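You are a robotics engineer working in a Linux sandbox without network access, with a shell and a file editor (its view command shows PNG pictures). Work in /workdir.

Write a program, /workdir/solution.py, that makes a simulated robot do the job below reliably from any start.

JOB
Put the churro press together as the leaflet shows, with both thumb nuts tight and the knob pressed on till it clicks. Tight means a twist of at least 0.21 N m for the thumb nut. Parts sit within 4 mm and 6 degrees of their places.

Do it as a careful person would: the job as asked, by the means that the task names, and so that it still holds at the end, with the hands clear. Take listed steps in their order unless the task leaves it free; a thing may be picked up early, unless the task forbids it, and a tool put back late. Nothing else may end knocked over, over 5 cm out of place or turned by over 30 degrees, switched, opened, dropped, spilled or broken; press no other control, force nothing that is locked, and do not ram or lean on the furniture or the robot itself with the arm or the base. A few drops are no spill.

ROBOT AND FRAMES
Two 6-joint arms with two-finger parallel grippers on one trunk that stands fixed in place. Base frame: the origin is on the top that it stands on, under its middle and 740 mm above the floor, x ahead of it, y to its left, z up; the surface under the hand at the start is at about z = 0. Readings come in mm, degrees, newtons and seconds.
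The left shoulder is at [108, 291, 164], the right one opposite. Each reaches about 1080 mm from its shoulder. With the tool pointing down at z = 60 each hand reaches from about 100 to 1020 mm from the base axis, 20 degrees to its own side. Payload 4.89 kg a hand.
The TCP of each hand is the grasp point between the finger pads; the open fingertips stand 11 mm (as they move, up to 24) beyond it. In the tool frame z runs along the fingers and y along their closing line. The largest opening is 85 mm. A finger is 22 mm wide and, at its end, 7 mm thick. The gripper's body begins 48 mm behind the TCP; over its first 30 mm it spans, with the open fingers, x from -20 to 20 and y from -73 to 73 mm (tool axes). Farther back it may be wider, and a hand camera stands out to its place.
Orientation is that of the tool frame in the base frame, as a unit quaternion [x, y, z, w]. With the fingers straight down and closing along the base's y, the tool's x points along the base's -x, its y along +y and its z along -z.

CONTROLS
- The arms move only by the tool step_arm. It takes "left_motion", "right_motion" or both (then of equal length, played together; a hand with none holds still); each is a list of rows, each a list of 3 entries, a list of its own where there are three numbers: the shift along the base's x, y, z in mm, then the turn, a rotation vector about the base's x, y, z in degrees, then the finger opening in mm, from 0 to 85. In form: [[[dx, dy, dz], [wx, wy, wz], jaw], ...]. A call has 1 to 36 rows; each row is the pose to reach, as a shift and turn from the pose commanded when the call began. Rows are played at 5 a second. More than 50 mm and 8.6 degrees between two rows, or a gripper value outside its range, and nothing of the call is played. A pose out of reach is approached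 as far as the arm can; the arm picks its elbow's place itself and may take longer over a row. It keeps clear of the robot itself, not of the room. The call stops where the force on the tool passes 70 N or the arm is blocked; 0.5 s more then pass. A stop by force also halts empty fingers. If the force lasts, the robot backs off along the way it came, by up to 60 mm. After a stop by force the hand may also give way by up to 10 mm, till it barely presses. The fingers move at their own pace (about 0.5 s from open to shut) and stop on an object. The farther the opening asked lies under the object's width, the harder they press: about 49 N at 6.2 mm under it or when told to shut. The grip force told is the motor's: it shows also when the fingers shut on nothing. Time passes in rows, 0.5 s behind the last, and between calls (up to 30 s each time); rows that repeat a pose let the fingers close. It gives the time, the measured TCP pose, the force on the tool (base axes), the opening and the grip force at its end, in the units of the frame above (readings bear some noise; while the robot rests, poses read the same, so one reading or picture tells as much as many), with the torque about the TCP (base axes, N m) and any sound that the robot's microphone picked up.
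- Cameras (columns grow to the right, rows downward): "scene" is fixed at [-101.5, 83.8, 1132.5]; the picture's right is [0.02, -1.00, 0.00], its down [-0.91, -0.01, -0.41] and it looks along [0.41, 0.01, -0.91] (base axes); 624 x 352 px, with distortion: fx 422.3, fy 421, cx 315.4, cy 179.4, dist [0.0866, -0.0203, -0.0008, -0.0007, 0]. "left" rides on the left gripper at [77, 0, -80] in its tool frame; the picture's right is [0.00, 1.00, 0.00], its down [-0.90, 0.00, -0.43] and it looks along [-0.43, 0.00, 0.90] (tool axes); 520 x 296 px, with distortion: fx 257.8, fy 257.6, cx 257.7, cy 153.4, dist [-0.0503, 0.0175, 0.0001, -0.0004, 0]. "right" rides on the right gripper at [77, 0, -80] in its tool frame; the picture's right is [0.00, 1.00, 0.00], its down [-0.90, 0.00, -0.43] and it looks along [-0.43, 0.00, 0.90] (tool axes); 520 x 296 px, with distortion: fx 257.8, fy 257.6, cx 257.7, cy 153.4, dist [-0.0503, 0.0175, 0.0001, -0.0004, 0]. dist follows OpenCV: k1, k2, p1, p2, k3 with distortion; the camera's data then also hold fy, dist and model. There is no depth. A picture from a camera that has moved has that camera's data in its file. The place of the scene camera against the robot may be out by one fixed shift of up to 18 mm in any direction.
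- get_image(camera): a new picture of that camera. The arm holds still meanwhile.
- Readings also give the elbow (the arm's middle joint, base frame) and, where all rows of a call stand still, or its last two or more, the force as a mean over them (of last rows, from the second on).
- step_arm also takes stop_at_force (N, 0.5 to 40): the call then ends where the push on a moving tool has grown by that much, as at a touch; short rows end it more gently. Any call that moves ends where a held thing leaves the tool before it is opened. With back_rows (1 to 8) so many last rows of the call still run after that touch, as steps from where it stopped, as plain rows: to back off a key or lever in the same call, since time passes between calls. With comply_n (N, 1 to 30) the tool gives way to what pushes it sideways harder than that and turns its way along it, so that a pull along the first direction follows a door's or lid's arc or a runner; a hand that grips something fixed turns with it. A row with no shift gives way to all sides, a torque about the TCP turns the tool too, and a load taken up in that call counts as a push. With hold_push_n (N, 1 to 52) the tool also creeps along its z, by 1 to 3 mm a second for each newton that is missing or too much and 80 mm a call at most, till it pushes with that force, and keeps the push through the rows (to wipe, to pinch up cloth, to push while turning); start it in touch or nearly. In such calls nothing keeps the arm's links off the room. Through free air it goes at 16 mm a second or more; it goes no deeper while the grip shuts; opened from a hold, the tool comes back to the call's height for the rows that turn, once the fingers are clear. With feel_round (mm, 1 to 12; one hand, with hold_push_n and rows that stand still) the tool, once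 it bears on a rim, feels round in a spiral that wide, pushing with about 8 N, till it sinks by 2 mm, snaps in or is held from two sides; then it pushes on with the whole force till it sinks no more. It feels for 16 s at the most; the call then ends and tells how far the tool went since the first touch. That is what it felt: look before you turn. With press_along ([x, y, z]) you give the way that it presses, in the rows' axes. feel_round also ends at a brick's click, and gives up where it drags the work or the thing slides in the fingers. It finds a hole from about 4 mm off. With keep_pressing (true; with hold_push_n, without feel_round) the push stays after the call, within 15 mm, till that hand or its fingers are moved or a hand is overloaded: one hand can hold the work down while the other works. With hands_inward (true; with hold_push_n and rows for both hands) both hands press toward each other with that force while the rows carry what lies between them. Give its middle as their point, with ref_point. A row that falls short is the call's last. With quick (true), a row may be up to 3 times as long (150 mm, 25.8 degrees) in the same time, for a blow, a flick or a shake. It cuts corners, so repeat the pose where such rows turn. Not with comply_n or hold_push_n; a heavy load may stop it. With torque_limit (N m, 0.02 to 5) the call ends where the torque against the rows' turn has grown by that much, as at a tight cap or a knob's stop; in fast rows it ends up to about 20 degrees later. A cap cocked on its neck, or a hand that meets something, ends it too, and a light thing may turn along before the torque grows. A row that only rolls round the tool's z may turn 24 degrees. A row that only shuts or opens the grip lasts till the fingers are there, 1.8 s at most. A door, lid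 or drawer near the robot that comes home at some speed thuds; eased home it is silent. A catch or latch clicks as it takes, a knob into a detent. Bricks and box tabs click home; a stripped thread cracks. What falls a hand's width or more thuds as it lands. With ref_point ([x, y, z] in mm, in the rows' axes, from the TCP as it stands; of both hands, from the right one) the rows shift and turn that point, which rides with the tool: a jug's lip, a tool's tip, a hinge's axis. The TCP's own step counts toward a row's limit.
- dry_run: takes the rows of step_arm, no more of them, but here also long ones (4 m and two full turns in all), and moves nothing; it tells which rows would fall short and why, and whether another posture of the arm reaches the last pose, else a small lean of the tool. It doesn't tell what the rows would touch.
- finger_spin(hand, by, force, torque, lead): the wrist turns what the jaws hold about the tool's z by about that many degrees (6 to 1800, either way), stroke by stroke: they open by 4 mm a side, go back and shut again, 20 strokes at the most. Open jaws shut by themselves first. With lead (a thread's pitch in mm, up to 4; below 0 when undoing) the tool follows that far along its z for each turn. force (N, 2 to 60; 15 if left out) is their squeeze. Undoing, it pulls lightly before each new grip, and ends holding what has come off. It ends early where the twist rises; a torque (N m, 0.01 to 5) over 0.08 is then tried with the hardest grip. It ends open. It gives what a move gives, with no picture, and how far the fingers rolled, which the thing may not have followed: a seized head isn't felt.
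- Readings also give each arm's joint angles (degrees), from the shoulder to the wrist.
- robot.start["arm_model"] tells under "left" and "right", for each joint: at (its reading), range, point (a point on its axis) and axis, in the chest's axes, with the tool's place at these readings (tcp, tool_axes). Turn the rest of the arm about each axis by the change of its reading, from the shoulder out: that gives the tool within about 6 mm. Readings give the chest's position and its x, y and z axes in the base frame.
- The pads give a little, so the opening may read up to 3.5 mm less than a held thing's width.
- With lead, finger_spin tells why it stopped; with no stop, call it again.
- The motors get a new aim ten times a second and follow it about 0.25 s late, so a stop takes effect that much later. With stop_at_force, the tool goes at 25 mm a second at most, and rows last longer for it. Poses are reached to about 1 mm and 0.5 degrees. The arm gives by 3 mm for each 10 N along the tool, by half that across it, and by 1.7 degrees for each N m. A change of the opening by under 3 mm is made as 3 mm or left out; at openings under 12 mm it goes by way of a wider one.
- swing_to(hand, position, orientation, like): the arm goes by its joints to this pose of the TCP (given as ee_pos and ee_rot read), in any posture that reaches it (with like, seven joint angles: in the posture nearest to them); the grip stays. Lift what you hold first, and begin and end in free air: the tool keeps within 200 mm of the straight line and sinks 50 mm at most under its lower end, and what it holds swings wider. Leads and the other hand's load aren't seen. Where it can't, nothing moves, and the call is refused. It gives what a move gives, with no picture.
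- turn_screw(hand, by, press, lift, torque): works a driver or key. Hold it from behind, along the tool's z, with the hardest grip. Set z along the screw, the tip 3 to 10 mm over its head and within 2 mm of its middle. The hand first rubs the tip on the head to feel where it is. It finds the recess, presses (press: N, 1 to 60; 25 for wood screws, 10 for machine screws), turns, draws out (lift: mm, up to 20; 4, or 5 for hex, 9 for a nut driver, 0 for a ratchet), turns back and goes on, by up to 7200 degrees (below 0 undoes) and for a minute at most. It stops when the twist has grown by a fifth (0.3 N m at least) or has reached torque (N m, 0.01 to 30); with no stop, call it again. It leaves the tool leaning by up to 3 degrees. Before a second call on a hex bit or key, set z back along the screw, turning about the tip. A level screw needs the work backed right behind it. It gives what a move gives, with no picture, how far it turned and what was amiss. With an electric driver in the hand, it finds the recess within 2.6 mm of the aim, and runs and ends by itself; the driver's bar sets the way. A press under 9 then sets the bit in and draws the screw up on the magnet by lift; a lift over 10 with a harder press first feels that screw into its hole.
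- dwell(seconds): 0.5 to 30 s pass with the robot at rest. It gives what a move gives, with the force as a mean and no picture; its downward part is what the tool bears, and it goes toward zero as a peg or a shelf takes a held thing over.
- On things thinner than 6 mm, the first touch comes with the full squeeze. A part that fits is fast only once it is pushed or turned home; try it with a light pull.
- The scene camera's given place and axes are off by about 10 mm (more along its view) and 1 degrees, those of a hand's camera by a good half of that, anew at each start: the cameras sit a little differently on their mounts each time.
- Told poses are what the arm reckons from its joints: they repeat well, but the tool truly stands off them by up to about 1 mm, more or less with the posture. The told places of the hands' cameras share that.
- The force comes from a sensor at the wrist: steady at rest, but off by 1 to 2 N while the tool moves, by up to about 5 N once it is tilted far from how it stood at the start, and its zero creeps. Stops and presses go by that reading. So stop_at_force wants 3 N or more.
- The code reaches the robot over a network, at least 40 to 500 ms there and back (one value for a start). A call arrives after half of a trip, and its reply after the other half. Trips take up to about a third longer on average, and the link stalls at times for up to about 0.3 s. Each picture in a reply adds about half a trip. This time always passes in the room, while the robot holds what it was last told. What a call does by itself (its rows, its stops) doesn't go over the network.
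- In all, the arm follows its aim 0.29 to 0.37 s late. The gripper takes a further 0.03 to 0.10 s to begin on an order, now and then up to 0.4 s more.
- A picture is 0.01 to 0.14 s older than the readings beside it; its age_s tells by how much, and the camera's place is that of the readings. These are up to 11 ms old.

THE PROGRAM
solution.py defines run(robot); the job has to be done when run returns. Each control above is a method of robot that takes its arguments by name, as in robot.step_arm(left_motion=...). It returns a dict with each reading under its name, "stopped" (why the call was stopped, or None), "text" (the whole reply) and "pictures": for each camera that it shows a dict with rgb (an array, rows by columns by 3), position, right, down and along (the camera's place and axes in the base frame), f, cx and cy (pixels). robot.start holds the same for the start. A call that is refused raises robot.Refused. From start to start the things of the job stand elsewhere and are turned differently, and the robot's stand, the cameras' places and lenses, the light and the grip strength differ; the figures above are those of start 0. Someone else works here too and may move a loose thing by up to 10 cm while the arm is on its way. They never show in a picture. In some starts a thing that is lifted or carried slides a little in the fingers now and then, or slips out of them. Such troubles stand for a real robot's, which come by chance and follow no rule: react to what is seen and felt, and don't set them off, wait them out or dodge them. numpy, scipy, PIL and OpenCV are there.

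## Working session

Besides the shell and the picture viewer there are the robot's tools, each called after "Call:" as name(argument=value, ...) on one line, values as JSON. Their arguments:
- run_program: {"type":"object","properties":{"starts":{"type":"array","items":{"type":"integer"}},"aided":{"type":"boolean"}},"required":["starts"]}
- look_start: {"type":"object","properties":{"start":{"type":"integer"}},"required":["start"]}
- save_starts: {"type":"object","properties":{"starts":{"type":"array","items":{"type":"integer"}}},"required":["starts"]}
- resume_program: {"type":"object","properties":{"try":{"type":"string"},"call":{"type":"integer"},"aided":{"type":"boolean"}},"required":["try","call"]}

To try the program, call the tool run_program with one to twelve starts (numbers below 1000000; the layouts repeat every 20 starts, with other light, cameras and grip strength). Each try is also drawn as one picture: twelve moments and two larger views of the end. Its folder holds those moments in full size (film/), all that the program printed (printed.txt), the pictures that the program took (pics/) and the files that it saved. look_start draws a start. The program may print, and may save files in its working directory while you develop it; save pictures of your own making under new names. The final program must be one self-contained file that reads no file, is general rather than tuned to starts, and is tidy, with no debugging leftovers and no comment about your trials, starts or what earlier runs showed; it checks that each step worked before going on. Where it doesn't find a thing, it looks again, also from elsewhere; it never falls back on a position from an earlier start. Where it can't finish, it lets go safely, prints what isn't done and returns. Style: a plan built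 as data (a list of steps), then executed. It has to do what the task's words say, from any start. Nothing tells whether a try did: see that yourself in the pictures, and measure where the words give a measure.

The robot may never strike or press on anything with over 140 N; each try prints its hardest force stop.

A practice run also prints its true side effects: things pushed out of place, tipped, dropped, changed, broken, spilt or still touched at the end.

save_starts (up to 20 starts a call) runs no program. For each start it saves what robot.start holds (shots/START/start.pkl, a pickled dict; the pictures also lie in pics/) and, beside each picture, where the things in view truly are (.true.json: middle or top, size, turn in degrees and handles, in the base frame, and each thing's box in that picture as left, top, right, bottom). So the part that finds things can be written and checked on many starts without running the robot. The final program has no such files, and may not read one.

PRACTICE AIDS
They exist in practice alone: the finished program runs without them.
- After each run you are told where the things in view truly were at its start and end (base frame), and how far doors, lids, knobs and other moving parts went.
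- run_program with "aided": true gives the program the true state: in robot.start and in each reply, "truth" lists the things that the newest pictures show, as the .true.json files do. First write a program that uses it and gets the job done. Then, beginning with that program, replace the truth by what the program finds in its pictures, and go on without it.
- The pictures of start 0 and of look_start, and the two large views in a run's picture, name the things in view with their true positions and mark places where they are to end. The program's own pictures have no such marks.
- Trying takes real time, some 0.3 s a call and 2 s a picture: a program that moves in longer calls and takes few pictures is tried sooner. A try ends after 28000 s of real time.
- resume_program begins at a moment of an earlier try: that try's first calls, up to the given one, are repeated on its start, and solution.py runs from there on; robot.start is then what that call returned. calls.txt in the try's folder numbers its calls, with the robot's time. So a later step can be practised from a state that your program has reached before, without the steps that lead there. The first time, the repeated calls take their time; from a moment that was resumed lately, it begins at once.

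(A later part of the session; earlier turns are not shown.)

View /workdir/work/m.png

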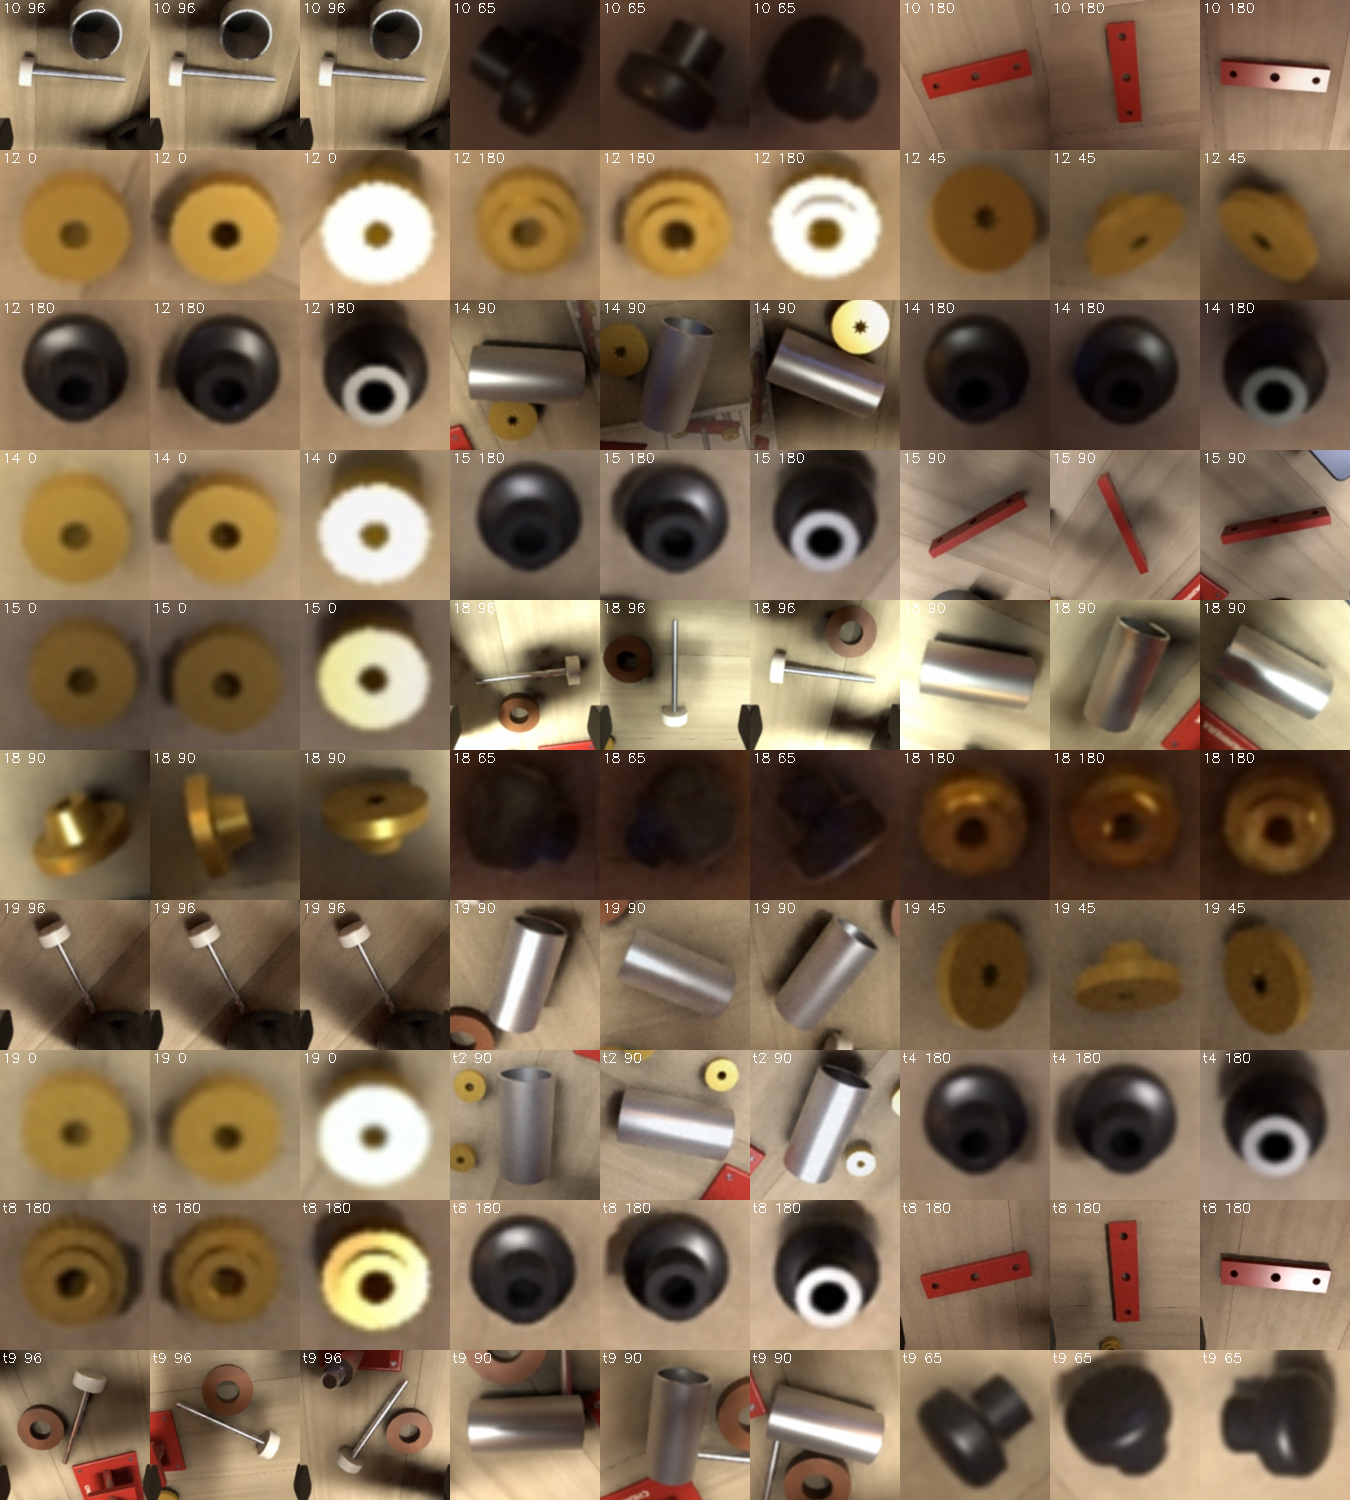

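```bash
cd /workdir/dev; ls; wc -l src/*; cat src/00* src/10_shapes.py
```

```text
__pycache__
all.py
ba0.py
build.py
corr0.pkl
d2.py
data.py
dims.py
dims2.py
dims3.py
dims4.py
drop.txt
drops.py
dry.pkl
ex1.py
ex2.py
ex3.py
ex4.py
ex5.py
exlib.py
fixdata.py
lib0.py
lib1.py
load.py
m16.py
mk_layouts.py
mock.py
mockall.sh
mont.py
prof.py
rect.py
spy.txt
src
src_v0
state0.pkl
t1.py
t2.py
t3.py
t4.py
t5.py
t6.py
t7.py
t8.py
t9.py
tr.py
w1.py
  260 src/10_shapes.py
  235 src/20_vision.py
   93 src/25_overlay.py
  189 src/30_arms.py
  249 src/40_cell.py
  378 src/50_job.py
 1404 total
"""Assembles the table churro press: nozzle, barrel, plunger, yoke, two thumb nuts and the knob.

The hand cameras find everything by fitting the known outlines of the parts to the edges in their
pictures. Lengths are in mm, angles in degrees, and poses are 4 x 4 matrices in the base frame.
"""
from contextlib import suppress
from dataclasses import dataclass, field
from functools import cache, partial
from itertools import islice, product

import cv2
import numpy as np
from scipy.optimize import least_squares
from scipy.spatial.distance import cdist
from scipy.spatial.transform import Rotation

inv = np.linalg.inv
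norm = np.linalg.norm


class Setback(Exception):
    """A step went wrong in a way that another attempt may mend."""


class GiveUp(Exception):
    """The job cannot safely go on."""


# ---------------------------------------------------------------- geometry

def pose(at=(0, 0, 0), turn=(0, 0, 0)):
    """The pose with this origin and this rotation vector."""
    result = np.eye(4)
    result[:3, :3] = cv2.Rodrigues(np.radians(np.array(turn, float)))[0]
    result[:3, 3] = at
    return result


def upright(x, y, z=0.0, yaw=0.0):
    return pose((x, y, z), (0, 0, yaw))


def moved(frame, points):
    return np.asarray(points, float) @ frame[:3, :3].T + frame[:3, 3]


def unit(vectors):
    return vectors / np.maximum(norm(vectors, axis=-1, keepdims=True), 1e-9)


def bearing(vector):
    return np.degrees(np.arctan2(vector[1], vector[0]))


def wrapped(angle, period=360):
    return (angle + period / 2) % period - period / 2


def lean_of(frame):
    """The angle between a pose's z axis and the vertical."""
    return np.degrees(np.arccos(np.clip(frame[2, 2], -1, 1)))


def grid(*axes):
    return np.stack(np.meshgrid(*axes, indexing="ij"), -1).reshape(-1, len(axes))


def spread(reach, step):
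    return np.arange(-(reach // step), reach // step + 1) * step


# ---------------------------------------------------------------- shapes

@dataclass(eq=False)
class Shape:
    """The edges by which a thing shows in a picture, and the solids that hide what lies behind it."""
    lines: list = field(default_factory=list)   # straight edges: (from, to)
    rims: list = field(default_factory=list)    # level circles: (x, y, radius, z)
    walls: list = field(default_factory=list)   # cylinders seen by their sides: (x, y, radius, z0, z1)
    dome: np.ndarray = None                     # profile of a convex round body: rows of (radius, z)
    boxes: list = field(default_factory=list)   # (low corner, high corner)
    tubes: list = field(default_factory=list)   # (x, y, outer radius, inner radius, z0, z1)
    balls: np.ndarray = None                    # rows of (x, y, z, radius)

    def outline(self, eye, step):
        """Points and tangents, about a step apart, of the edges that can be seen from the eye."""
        lines, points, tangents = list(self.lines), [], []
        for x, y, radius, z0, z1 in self.walls:
            towards = np.arctan2(eye[1] - y, eye[0] - x)
            aside = np.arccos(min(1.0, radius / np.hypot(eye[0] - x, eye[1] - y)))
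            for angle in (towards - aside, towards + aside):
                foot = (x + radius * np.cos(angle), y + radius * np.sin(angle))
                lines.append(((*foot, z0), (*foot, z1)))
        for start, end in lines:
            run = np.subtract(end, start)
            count = int(max(3, norm(run) / step / 1.5))
            points.append(start + np.outer((np.arange(count) + 1) / (count + 1), run))
            tangents.append(np.tile(unit(run), (count, 1)))
        for x, y, radius, z in self.rims:
            cos, sin = self.circle(radius, step)
            points.append(np.c_[x + radius * cos, y + radius * sin, z + 0 * cos])
            tangents.append(np.c_[-sin, cos, 0 * cos])
        if self.dome is not None:
            radius = self.dome[:, 0].max()
            sight = eye - (0, 0, self.dome[:, 1].mean())
            across = unit(np.cross(sight, (1e-3, 0, 1)))
            cos, sin = self.circle(radius, step)
            normals = (np.outer(cos, across) + np.outer(sin, np.cross(unit(sight), across))
                       + sight * radius / (sight @ sight))
            farthest = self.dome[(np.c_[norm(normals[:, :2], axis=1), normals[:, 2]] @ self.dome.T).argmax(1)]
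            points.append(np.c_[unit(normals[:, :2]) * farthest[:, :1], farthest[:, 1]])
            tangents.append(unit(np.cross(normals, sight)))
        points, tangents = np.vstack(points), np.vstack(tangents)
        shown = ~self.hides(points, eye)
        return points[shown], tangents[shown]

    @staticmethod
    def circle(radius, step):
        angles = np.linspace(0, 2 * np.pi, int(max(10, 2 * np.pi * radius / step)), endpoint=False)
        return np.cos(angles), np.sin(angles)

    def hides(self, points, eye, margin=-0.3):
        """Which points lie behind the solids, these being grown by the margin."""
        rays = eye - points
        rays = np.where(abs(rays) < 1e-6, 1e-6, rays)
        hidden = np.zeros(len(points), bool)

        def slab(low, high, axes):
            a = (np.subtract(low, margin) - points[:, axes]) / rays[:, axes]
            b = (np.add(high, margin) - points[:, axes]) / rays[:, axes]
            return np.minimum(a, b).max(1).clip(0), np.maximum(a, b).min(1).clip(None, 1)

        def disc(x, y, radius):
            offset = points[:, :2] - (x, y)
            a, b = (rays[:, :2] ** 2).sum(1), (offset * rays[:, :2]).sum(1)
            half = np.sqrt((b * b - a * ((offset ** 2).sum(1) - radius ** 2)).clip(0))
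            return (-b - half) / a, (-b + half) / a

        for low, high in self.boxes:
            enter, leave = slab(low, high, [0, 1, 2])
            hidden |= enter < leave
        for x, y, outer, inner, z0, z1 in self.tubes:
            (enter, leave), (near, far) = slab([z0], [z1], [2]), disc(x, y, outer + margin)
            enter, leave = np.maximum(enter, near), np.minimum(leave, far)
            near, far = disc(x, y, max(0, inner - margin) if inner else 0)
            hidden |= (enter < leave) & ((enter < near) | (leave > far))
        if self.balls is not None:
            centres = self.balls[:, :3] - eye
            along = (-unit(rays) @ centres.T).clip(0, norm(rays, axis=1)[:, None])
            square = along * (along + 2 * unit(rays) @ centres.T) + (centres ** 2).sum(1)
            hidden |= (square < (self.balls[:, 3] + margin) ** 2).any(1)
        return hidden

    def gaps(self, points):
        """The distance of each point from the solids, below zero within them."""
        points, beyond = np.asarray(points)[:, None], []
        if self.boxes:
            low, high = np.transpose(self.boxes, (1, 0, 2))
            beyond.append(np.maximum(low - points, points - high))
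        if self.tubes:
            x, y, outer, _, z0, z1 = np.transpose(self.tubes)
            beyond.append(np.dstack([np.hypot(points[..., 0] - x, points[..., 1] - y) - outer,
                                     np.maximum(z0 - points[..., 2], points[..., 2] - z1)]))
        return np.hstack([norm(np.maximum(b, 0), axis=2) + np.minimum(b.max(2), 0) for b in beyond]).min(1)


def rectangle(half_x, half_y, z):
    corners = [(half_x, half_y, z), (-half_x, half_y, z), (-half_x, -half_y, z), (half_x, -half_y, z)]
    return list(zip(corners, corners[1:] + corners[:1]))


def knob_profile():
    angles = np.linspace(0, np.pi / 2, 24)
    under = np.c_[16.9 + 2 * np.cos(angles), 17.4 - 2 * np.sin(angles)]
    over = np.c_[18.9 * np.cos(angles) ** 0.8, 25 + 9 * np.sin(angles) ** 0.8]
    return np.vstack([under, over])


@dataclass(eq=False)
class Kind(Shape):
    """A sort of loose thing; its frame has the origin at its foot and z up as it stands on the table."""
    name: str = ""
    radius: float = 0       # of the footprint
    height: float = 0
    face: tuple = None      # (radius, z) of a circle on which its colour shows
    tint: tuple = None      # bounds of log ratios to the table's colour: green, red to green, blue to green
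    width: float = 0        # between the jaws
    grip: float = 0         # the fingertips' height over the foot
    waist: float = 0        # where a slanted hand takes it
    round: bool = True

    def hold(self, slant=0.0):
        """The pose of a hand that holds the thing, slanted about the jaws' closing line, in the thing's frame."""
        sin, cos = abs(np.sin(np.radians(slant))), abs(np.cos(np.radians(slant)))
        steep = abs(slant) < 40
        depth = 11 if steep else min(11, (min(self.radius, 15) - 1.5 - 11 * cos) / sin)
        least = 1.5 + depth * cos + 11 * sin        # keeps the corners of the pads off the table
        pivot = max(self.grip + depth if steep else self.waist, least) if abs(slant) < 90 else self.height - least
        return pose((0, 0, pivot), (0, -slant, 0)) @ pose((0, 0, fingertip(self.width) - depth))

    def middle(self, frame):
        return moved(frame, (0, 0, self.height / 2))


POSTS = (-52, 52)           # along the stand's x
BRASS = ((-0.4, -0.25, -1), (0.7, 0.25, -0.05))

STAND = Shape(
    lines=rectangle(80.1, 58, 3) + rectangle(65.9, 34.8, 68) + rectangle(65.9, 34.8, 58.5),
    rims=[(0, 0, 32, 85.5), (0, 0, 26.1, 85.5), (0, 0, 26.1, 68), (0, 0, 16.6, 68)]
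    + [(x, 0, 7.5, 177.8) for x in POSTS],
    walls=[(x, 0, 7.5, 72, 177) for x in POSTS] + [(x, 0, 3.9, 180, 197) for x in POSTS],
    boxes=[((-80, -58, 0), (80, 58, 3)), ((-66, -35, 58.5), (66, 35, 68))],
    tubes=[(0, 0, 32, 26.1, 67, 85.5)] + [(x, 0, 7.5, 0, 0, 177.8) for x in POSTS]
    + [(x, 0, 4, 0, 177, 200) for x in POSTS])
LEAFLET = Shape(
    lines=[((-210, 97, 1), (210, 97, 1))] + [((x, 97, 1), (x, 0, 264)) for x in (-210, 210)],
    boxes=[((-210, -97 + k * 9.6, 0), (210, 97 - k * 9.6, 26.5 * (k + 1))) for k in range(10)])
NOZZLE = Kind(
    name="nozzle", radius=25, height=23, face=(17, 23), tint=BRASS, width=50, grip=17, waist=21,
    rims=[(0, 0, 25, 23), (0, 0, 25, 15)], tubes=[(0, 0, 25, 0, 15, 23), (0, 0, 12, 0, 0, 16)])
BARREL = Kind(
    name="barrel", radius=25, height=100, face=(12, 90), tint=((-2, -0.25, -0.15), (0, 0.25, 0.35)), width=50, grip=66, waist=70,
    rims=[(0, 0, 25.3, 97.5), (0, 0, 22.2, 97.5), (0, 0, 25.3, 0)], walls=[(0, 0, 25.3, 0, 97)],
    tubes=[(0, 0, 25.3, 22.2, 0, 97.5)])
PLUNGER = Kind(
    name="plunger", radius=21, height=165, face=(14, 17), tint=((0, -0.3, 0.05), (1.2, 0.05, 0.4)), width=10, grip=115, waist=70,
    rims=[(0, 0, 21.3, 17), (0, 0, 21.3, 0.5), (0, 0, 4.8, 162.5)], walls=[(0, 0, 4.8, 17, 162)],
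    tubes=[(0, 0, 21.3, 0, 0.5, 17), (0, 0, 4.8, 0, 16, 162.5)])
YOKE = Kind(
    name="yoke", radius=68, height=12, face=(11, 12), tint=((-2, 0.25, -0.3), (0.5, 2, 0.3)), width=32, grip=2.5,
    round=False, lines=rectangle(67.7, 15.9, 12) + rectangle(67.7, 15.9, 0),
    rims=[(0, 0, 5.8, 12)] + [(x, 0, 4.6, 12) for x in POSTS], boxes=[((-67.7, -15.9, 0), (67.7, 15.9, 12))])
NUT = Kind(
    name="thumb nut", radius=15, height=15, face=(10, 14), tint=BRASS, width=29.6, grip=4,
    rims=[(0, 0, 14.85, 14.2), (0, 0, 14.85, 3.5), (0, 0, 4.1, 14.2)], tubes=[(0, 0, 14.85, 0, 3.5, 14.2)])
KNOB = Kind(
    name="knob", radius=19, height=34, face=(12, 28), tint=((-3, -0.25, -0.05), (-0.3, 0.15, 0.4)), width=38, grip=14, waist=22,
    rims=[(0, 0, 10.8, 0)], walls=[(0, 0, 10.8, 0, 15)], dome=knob_profile(),
    tubes=[(0, 0, 10.8, 0, 0, 17), (0, 0, 17, 0, 17, 27)])
RING = Kind(
    name="wooden ring", radius=36, height=20, face=(26, 20), tint=((-1, 0.1, -0.3), (0.1, 0.5, 0.1)),
    rims=[(0, 0, 36, 20), (0, 0, 17, 20), (0, 0, 36, 0)], tubes=[(0, 0, 36, 17, 0, 20)])


def fingertip(jaw):
    """How far the fingertips stand beyond the TCP at this opening."""
    return np.sqrt(57.15 ** 2 - (jaw / 2 - 5.2) ** 2) - 32.4


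def fingers(jaw):
    """The gripper's fingers in the tool frame."""
    edges = (((11, 1, -1.6), (11, 6.7, -1.6)), ((11, 1.7, -36), (11, 6.7, -36)), ((9, 0.15, 1), (-9, 0.15, 1)),
             ((11, 6.7, -5), (11, 6.7, -33)), ((11, 1.65, -5), (11, 1.65, -33)), ((-11, 0.15, -5), (-11, 0.15, -33)))
    blocks = (((-11, 0.2, -36), (11, 6.7, -1.6)), ((-8, 0.2, -80), (8, 14, -11)), ((-18, -12, -80), (18, 34, -41)))
    shape = Shape()
    for side in (-1, 1):
        shape.lines += list((np.array(edges) + (0, jaw / 2, fingertip(jaw))) * (1, side, 1))
        shape.boxes += list(np.sort((np.array(blocks) + (0, jaw / 2, fingertip(jaw))) * (1, side, 1), axis=1))
    return shapecat: 'src/00*': No such file or directory
```

```bash
cd /workdir/dev; cat src/20_vision.py src/25_overlay.py
```

```text
# ---------------------------------------------------------------- pictures and edge fitting

def camera_mount(depth):
    return pose((77, 0, depth), (0, -25.47, 0)) @ pose(turn=(0, 0, 90))


MOUNTS = {"left": camera_mount(-79.6), "right": camera_mount(-78.2)}


def edge_field(image, blur, where=True):
    """Per pixel, the direction across the edge as a complex number of twice its angle, up to 1 in size."""
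    dx, dy = (cv2.Sobel(image, cv2.CV_32F, *order, scale=1 / 8) for order in ((1, 0), (0, 1)))
    add = np.ones((1, 3), np.float32)
    xx, xy, yy = (cv2.GaussianBlur(cv2.transform(product, add), (0, 0), blur) for product in (dx * dx, dx * dy, dy * dy))
    floor = 3 * np.median((xx + yy)[where].ravel()[::7]) + (0.04 * cv2.blur(cv2.transform(image, add / 3), (9, 9))) ** 2
    return (xx - yy + 2j * xy) / (xx + yy + floor + 1e-9)


class View:
    """A picture of a hand camera, with what is known of the moment when it was taken."""

    def __init__(self, picture, hand, jaw, mount_errors, robot_shape):
        self.hand, self.mount_errors = hand, mount_errors
        self.image = cv2.GaussianBlur(picture["rgb"].astype(np.float32) / 255, (0, 0), 0.6)
        self.size = np.array(self.image.shape[1::-1])
        self.focal = np.array([picture["f"], picture.get("fy", picture["f"])])
        self.centre = np.array([picture["cx"], picture["cy"]])
        self.radial = picture.get("dist", (0, 0))[:2]
        self.told = pose(picture["position"])
        self.told[:3, :3] = np.array([picture["right"], picture["down"], picture["along"]]).T
        self.tool = self.told @ inv(MOUNTS[hand])
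        self.jaw = jaw
        self.hand_shape = fingers(jaw)
        self.in_the_way = [(self.hand_shape, self.tool), (robot_shape, np.eye(4))]
        self.fields = {}

    def camera(self, error=None):
        """The camera's true pose, given the error of its mount as a shift and a turn."""
        error = self.mount_errors[self.hand] if error is None else error
        return self.told @ pose(error[:3], error[3:6])

    def distortion(self, flat):
        square = np.minimum((flat ** 2).sum(-1, keepdims=True), 3)
        return 1 + square * (self.radial[0] + square * self.radial[1])

    def pixels(self, points):
        """Projects points given in the camera's frame."""
        flat = points[..., :2] / np.maximum(points[..., 2:], 1)
        return flat * self.distortion(flat) * self.focal + self.centre

    def on_level(self, pixels, z):
        """Where the rays through these pixels meet the level plane at this height."""
        flat = seen = (pixels - self.centre) / self.focal
        for _ in range(4):
            flat = seen / self.distortion(flat)
        camera = self.camera()
        rays = np.c_[flat, np.ones(len(flat))] @ camera[:3, :3].T
        return camera[:2, 3] + rays[:, :2] * (z - camera[2, 3]) / np.minimum(rays[:, 2:], -1e-3)

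    def within(self, pixels):
        return ((pixels > 3) & (pixels < self.size - 4)).all(-1)

    def unhidden(self, points, blockers, margin=1.0):
        """Which points of the base frame are in the picture, and behind none of the (shape, pose) pairs."""
        camera = self.camera()
        shown = self.within(self.pixels(moved(inv(camera), points)))
        for shape, frame in blockers:
            back = inv(frame)
            shown &= ~shape.hides(moved(back, points), moved(back, camera[:3, 3]), margin)
        return shown

    def clear_sight(self, blockers):
        """A picture that is 1 where the table's level is in plain view and 0 elsewhere."""
        pixels = grid(np.arange(2, self.size[1], 4), np.arange(2, self.size[0], 4))[:, ::-1]
        points = np.c_[self.on_level(pixels, 10), np.full(len(pixels), 10)]
        shown = self.unhidden(points, [*blockers, *self.in_the_way]).reshape(-1, (self.size[0] + 1) // 4)
        return cv2.resize(cv2.erode(shown.astype(np.float32), None), self.size)

    def outline(self, shape, frame, blockers=(), spacing=3.0):
        """The visible edge points and tangents of a shape at a pose, in the shape's frame."""
        eye = moved(inv(frame), self.camera()[:3, 3])
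        points, tangents = shape.outline(eye, spacing * norm(eye - (0, 0, 30)) / self.focal[0])
        if shape is not self.hand_shape:
            blockers = [*blockers, *self.in_the_way]
        shown = self.unhidden(moved(frame, points), blockers)
        return points[shown], tangents[shown]

    def trace(self, points, tangents):
        """The pixels and pixel normals of edge points given in the camera's frame."""
        pixels = self.pixels(points)
        return pixels, unit(self.pixels(points + 0.3 * tangents) - pixels)[..., ::-1] * (1, -1)

    @staticmethod
    def sample(image, pixels):
        return cv2.remap(image, pixels.astype(np.float32), None, cv2.INTER_LINEAR)

    def support(self, points, tangents, blur=0.7):
        """How clearly, up to 1, an edge runs through each point; these are in the camera's frame."""
        pixels, normals = self.trace(points, tangents)
        columns, rows = np.moveaxis(np.rint(pixels).clip(0, self.size - 1).astype(int), -1, 0)
        if blur not in self.fields:
            self.fields[blur] = edge_field(self.image, blur)
        return (self.fields[blur][rows, columns] * (normals @ (1, -1j)) ** 2).real * self.within(pixels)

    def nearest_edges(self, pixels, normals, reach):
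        """The offset along each normal of the likeliest edge within reach, and its weight up to 1."""
        steps = spread(reach + 1.5, 0.25)
        across = pixels[:, None] + normals[:, None] * steps[:, None]
        along = (normals[:, ::-1] * (1, -1))[:, None]
        profile = sum(self.sample(self.image, across + k * along) for k in (-1, 0, 1)) / 3
        slope = norm(profile[:, 4:] - profile[:, :-4], axis=2)
        before, here, after, steps = slope[:, :-4], slope[:, 2:-2], slope[:, 4:], steps[4:-4]
        peaks = (here >= slope[:, 1:-3]) & (here > slope[:, 3:-1])
        merit = peaks * here * np.exp(-0.5 * (steps / reach) ** 2)
        best = np.arange(len(pixels)), merit.argmax(1)
        shift = 0.25 * (before - after)[best] / np.minimum((before - 2 * here + after)[best], -1e-6)
        level = 0.12 * profile.mean((1, 2)) + 0.02
        return steps[best[1]] + shift.clip(-0.25, 0.25), (merit[best] > 0) * (here[best] / level).clip(0, 1) ** 1.5


@dataclass
class Target:
    """A shape to be matched in a view; its pose, and perhaps the mount's error, follow from the unknowns."""
    view: View
    shape: Shape
    place: callable
    blockers: list = field(default_factory=list)
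    mount_error: callable = lambda unknowns: None

    def to_camera(self, unknowns):
        return inv(self.view.camera(self.mount_error(unknowns))) @ self.place(unknowns)

    def outline(self, unknowns, spacing=3.0):
        return self.view.outline(self.shape, self.place(unknowns), self.blockers, spacing)


def best_guess(targets, guesses, blur, spacing=5.0):
    """The guess whose outlines lie best on edges; the outlines are those of the middle guess."""
    score = np.zeros(len(guesses))
    for target in targets:
        points, tangents = target.outline(guesses[len(guesses) // 2], spacing)
        for first in range(0, len(guesses) if len(points) else 0, 2000):
            frames = np.array([target.to_camera(guess) for guess in guesses[first:first + 2000]])
            turns = frames[:, :3, :3].transpose(0, 2, 1)
            score[first:first + 2000] += target.view.support(
                points @ turns + frames[:, None, :3, 3], tangents @ turns, blur).sum(1)
    return guesses[score.argmax()]


def fit_edges(targets, start, doubt, reaches=(3, 2, 1.5), expected=None):
    """Refines the unknowns till the outlines lie on the edges; doubt is how far each may be from the expected."""
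    unknowns = np.array(start, float)
    expected = unknowns if expected is None else expected
    for reach in reaches:
        matches = []
        for target in targets:
            points, tangents = target.outline(unknowns)
            if len(points):
                frame = target.to_camera(unknowns)
                pixels, normals = target.view.trace(moved(frame, points), tangents @ frame[:3, :3].T)
                offsets, weights = target.view.nearest_edges(pixels, normals, reach)
                matches.append((target, points, pixels + normals * offsets[:, None], normals, weights))

        def misfit(values):
            gaps = [(((target.view.pixels(moved(target.to_camera(values), points)) - edges) * normals).sum(1), weights)
                    for target, points, edges, normals, weights in matches]
            softened = [weights * np.sign(gap) * np.sqrt(np.log1p((gap / (0.2 * reach)) ** 2)) for gap, weights in gaps]
            return np.concatenate([*softened, 2 * (values - expected) / doubt])

        unknowns = least_squares(misfit, unknowns, max_nfev=10, xtol=1e-5).x
    return unknowns


def clarity(targets, unknowns):
    """The mean edge support of the outlines, up to 1, and the number of points behind it."""
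    found = []
    for target in targets:
        points, tangents = target.outline(unknowns)
        frame = target.to_camera(unknowns)
        found.extend(target.view.support(moved(frame, points), tangents @ frame[:3, :3].T))
    return (np.mean(found) if found else 0.0), len(found)


@dataclass
class Match:
    frame: np.ndarray
    merit: float    # up to 1: how well the pictures bear the pose out
    count: int      # of the edge points in view


def refine(views, shape, frame, doubt, blockers=(), about=None):
    """Fits a shape's pose, which may be off by the doubts along and round the axes of the frame `about`."""
    about = pose(frame[:3, 3]) if about is None else about
    free, inner = np.eye(6)[np.nonzero(doubt)], inv(about) @ frame

    def place(unknowns):
        return about @ pose(*np.split(unknowns @ free, 2)) @ inner

    targets = [Target(view, shape, place, blockers) for view in views]
    guesses = grid(*(spread(reach, 1.5) for reach in free @ doubt))
    unknowns = fit_edges(targets, best_guess(targets, guesses, 1.2), free @ doubt, (2.5, 2, 1.5), np.zeros(len(free)))
    return Match(place(unknowns), *clarity(targets, unknowns))


def calibrate_roughly(views):
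    """Finds the shift of a hand camera on its mount from where the fingers show."""
    errors, hand = views[0].mount_errors, views[0].hand
    targets = [Target(view, view.hand_shape, lambda u, view=view: view.tool, mount_error=lambda u: np.r_[u, 0, 0, 0])
               for view in views]
    shift = best_guess(targets, grid(spread(18, 1.5), spread(18, 1.5), spread(30, 3)), 2.0, spacing=3)
    errors[hand] = np.r_[shift, 0, 0, 0]
    errors[hand] = np.r_[fit_edges(targets, shift, 10.0, (4, 3, 2)), 0, 0, 0]


def calibrate(views, stand, blockers=()):
    """Fits a hand camera's mount error and the stand's pose to views of the stand and of the fingers."""
    error = views[0].mount_errors[views[0].hand]
    on_fingers = [Target(view, view.hand_shape, lambda u, view=view: view.tool, mount_error=lambda u: u[:6])
                  for view in views]
    on_stand = [Target(view, STAND, lambda u: upright(*u[6:]), blockers, lambda u: u[:6]) for view in views]
    tcp = inv(MOUNTS[views[0].hand])[:3, 3]
    turns = grid(spread(1.6, 0.4), spread(1.6, 0.4), [0])
    swings = np.c_[np.cross(tcp, np.radians(turns)), turns, np.zeros((len(turns), 4))]
    shifts = grid(*[[0]] * 6, spread(10, 2.5), spread(10, 2.5), [0], [0])
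    guesses = np.r_[error, stand[:2, 3], 0, bearing(stand[:, 0])] + (swings[:, None] + shifts).reshape(-1, 10)
    unknowns = best_guess(on_stand, guesses, 1.2, spacing=9)
    unknowns = best_guess(on_stand, unknowns + grid(*[[0]] * 6, spread(2, 1), spread(2, 1), [0], spread(4, 1)), 1.0)
    doubt = np.array([15, 15, 20, 1.5, 1.5, 1.5, 50, 50, 0.5, 20])
    for reaches in ((3, 2.5, 2), (1.5, 1.5)):
        expected = unknowns * (0, 0, 0, 0, 0, 0, 1, 1, 0, 1)
        unknowns = fit_edges(on_fingers + on_stand, unknowns, doubt, reaches, expected)
    (merit, count), (finger_merit, _) = clarity(on_stand, unknowns), clarity(on_fingers, unknowns)
    return unknowns[:6], Match(upright(*unknowns[6:]), min(merit, finger_merit), count)


class Overlay:
    """Views laid over each other on level planes, on which only the edges at that height agree."""
    CELL, COARSE = 2.0, 8

    def __init__(self, views, blockers, blur):
        self.views, self.blur, self.layers = views, blur, {}
        self.sights = [view.clear_sight(blockers) for view in views]
        axes = [np.arange(*span, self.CELL * self.COARSE) for span in ((-270, 780), (-800, 800))]
        self.nodes = grid(*axes).reshape(len(axes[0]), len(axes[1]), 2)
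        self.corner = self.nodes[0, 0] - self.CELL * (self.COARSE - 1) / 2

    def finer(self, values):
        return cv2.resize(values.astype(np.float32), None, fx=self.COARSE, fy=self.COARSE)

    def layer(self, z):
        if z not in self.layers:
            edges, weights = np.zeros_like(self.finer(self.nodes[..., 0]), np.complex64), 0.15
            for view, sight in zip(self.views, self.sights):
                local = moved(inv(view.camera()), np.insert(self.nodes, 2, z, axis=2))
                pixels = self.finer(view.pixels(local).clip(-500, 1000))
                nearness = (view.camera()[2, 3] - z) / norm(local, axis=2)
                weight = view.sample(sight, pixels) * self.finer(nearness ** 2)
                if (weight > 0.1).sum() > 500:
                    edges += weight * edge_field(view.sample(view.image, pixels), self.blur, weight > 0.1)
                    weights = weights + weight
            self.layers[z] = edges / weights
        return self.layers[z]

    def peaks(self, shape, yaws, count, rest=np.eye(4), apart=20):
        """The likeliest poses of a shape that rests on the table."""
        points, tangents = shape.outline(moved(inv(rest), (1, 1, 5000)), self.CELL / 2)
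        points, tangents = moved(rest, points), tangents @ rest[:3, :3].T
        flat = abs(tangents[:, 2]) < 0.5
        points, tangents = points[flat], tangents[flat]
        half, scores = int(norm(points[:, :2], axis=1).max() / self.CELL) + 2, []
        levels = np.round(points[:, 2] / 4) * 4
        for yaw in yaws:
            turn, score = upright(0, 0, 0, yaw), 0
            cells = np.rint(moved(turn, points)[:, :2] / self.CELL).astype(int) + half
            across = (moved(turn, tangents)[:, :2] @ (1, 1j)) ** 2 / len(points)
            for z in np.unique(levels):
                kernel = np.zeros((2 * half + 1, 2 * half + 1), np.complex64)
                np.add.at(kernel, tuple(cells[levels == z].T), across[levels == z])
                score = score + (cv2.filter2D(self.layer(z).real.copy(), -1, kernel.real.copy(), borderType=0)
                                 - cv2.filter2D(self.layer(z).imag.copy(), -1, kernel.imag.copy(), borderType=0))
            scores.append(score)
        best, turned = np.max(scores, axis=0), np.argmax(scores, axis=0)
        cells = np.argwhere((best == cv2.dilate(best, np.ones((apart + 1, apart + 1)))) & (best > 0.15))
        cells = cells[np.argsort(-best[tuple(cells.T)])[:count]]
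        return [upright(*(self.corner + self.CELL * cell), 0, yaws[turned[tuple(cell)]]) @ rest for cell in cells]


def off_colour(views, kind, frame, blockers):
    """How far the colour of a thing at this pose, set against the table round it, lies outside its kind's."""
    circle = np.c_[(*Shape.circle(10, 2.5), np.zeros(25))]
    face = moved(frame, circle * kind.face[0] + (0, 0, kind.face[1]))
    table = circle * (kind.radius + 14) + face.mean(0) * (1, 1, 0)
    ratios = []
    for view in views:
        shown = [points[view.unhidden(points, [*blockers, *view.in_the_way])] for points in (face, table)]
        if min(map(len, shown)) > 6:
            inside, outside = (np.median(view.sample(view.image, view.pixels(moved(inv(view.camera()), [points])))[0], 0)
                               for points in shown)
            red, green, blue = np.log((inside + 0.02) / (outside + 0.02))
            ratios.append((green, red - green, blue - green))
    tint = np.median(ratios, axis=0) if ratios else kind.tint[0]
    return abs(tint - np.clip(tint, *kind.tint)).sum()


def recognise(views, kind, frame, blockers, doubt):
    """Matches a thing that rests on the table at about this pose, by its outline and its colour."""
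    about = pose(moved(frame, (0, 0, kind.face[1])))
    turn = 0 if kind.round and lean_of(frame) < 1 else 5
    match = refine(views, kind, frame, (doubt, doubt, 0, 0, 0, turn), blockers, about)
    match.merit -= 0.6 * off_colour(views, kind, match.frame, blockers)
    return match


def find_leaflet(views, overlay, stand):
    """Finds the leaflet by the foot of its front page, then by the side edges that rise from that."""
    sides, blockers, best, found = Shape(lines=LEAFLET.lines[1:]), [(STAND, stand)], 15, None
    for foot in overlay.peaks(LEAFLET, bearing(stand[:, 0]) + spread(21, 1.5), 20, pose((0, -97, 0)), apart=60):
        for frame in (foot, foot @ upright(0, 194, 0, 180)):
            on_sides, on_all = ([Target(view, shape, lambda u: frame @ upright(u[0], u[1], 0, u[2]), blockers)
                                 for view in views] for shape in (sides, LEAFLET))
            unknowns = best_guess(on_sides, grid(spread(180, 3), [0], spread(1, 1)), 1.5, spacing=9)
            unknowns = fit_edges(on_all, unknowns, np.array([10, 10, 3]), (3, 2))
            score = np.prod(clarity(on_sides, unknowns)) * clarity(on_all, unknowns)[0] ** 2
            if score > best:
                best, found = score, on_all[0].place(unknowns)
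    return found
```

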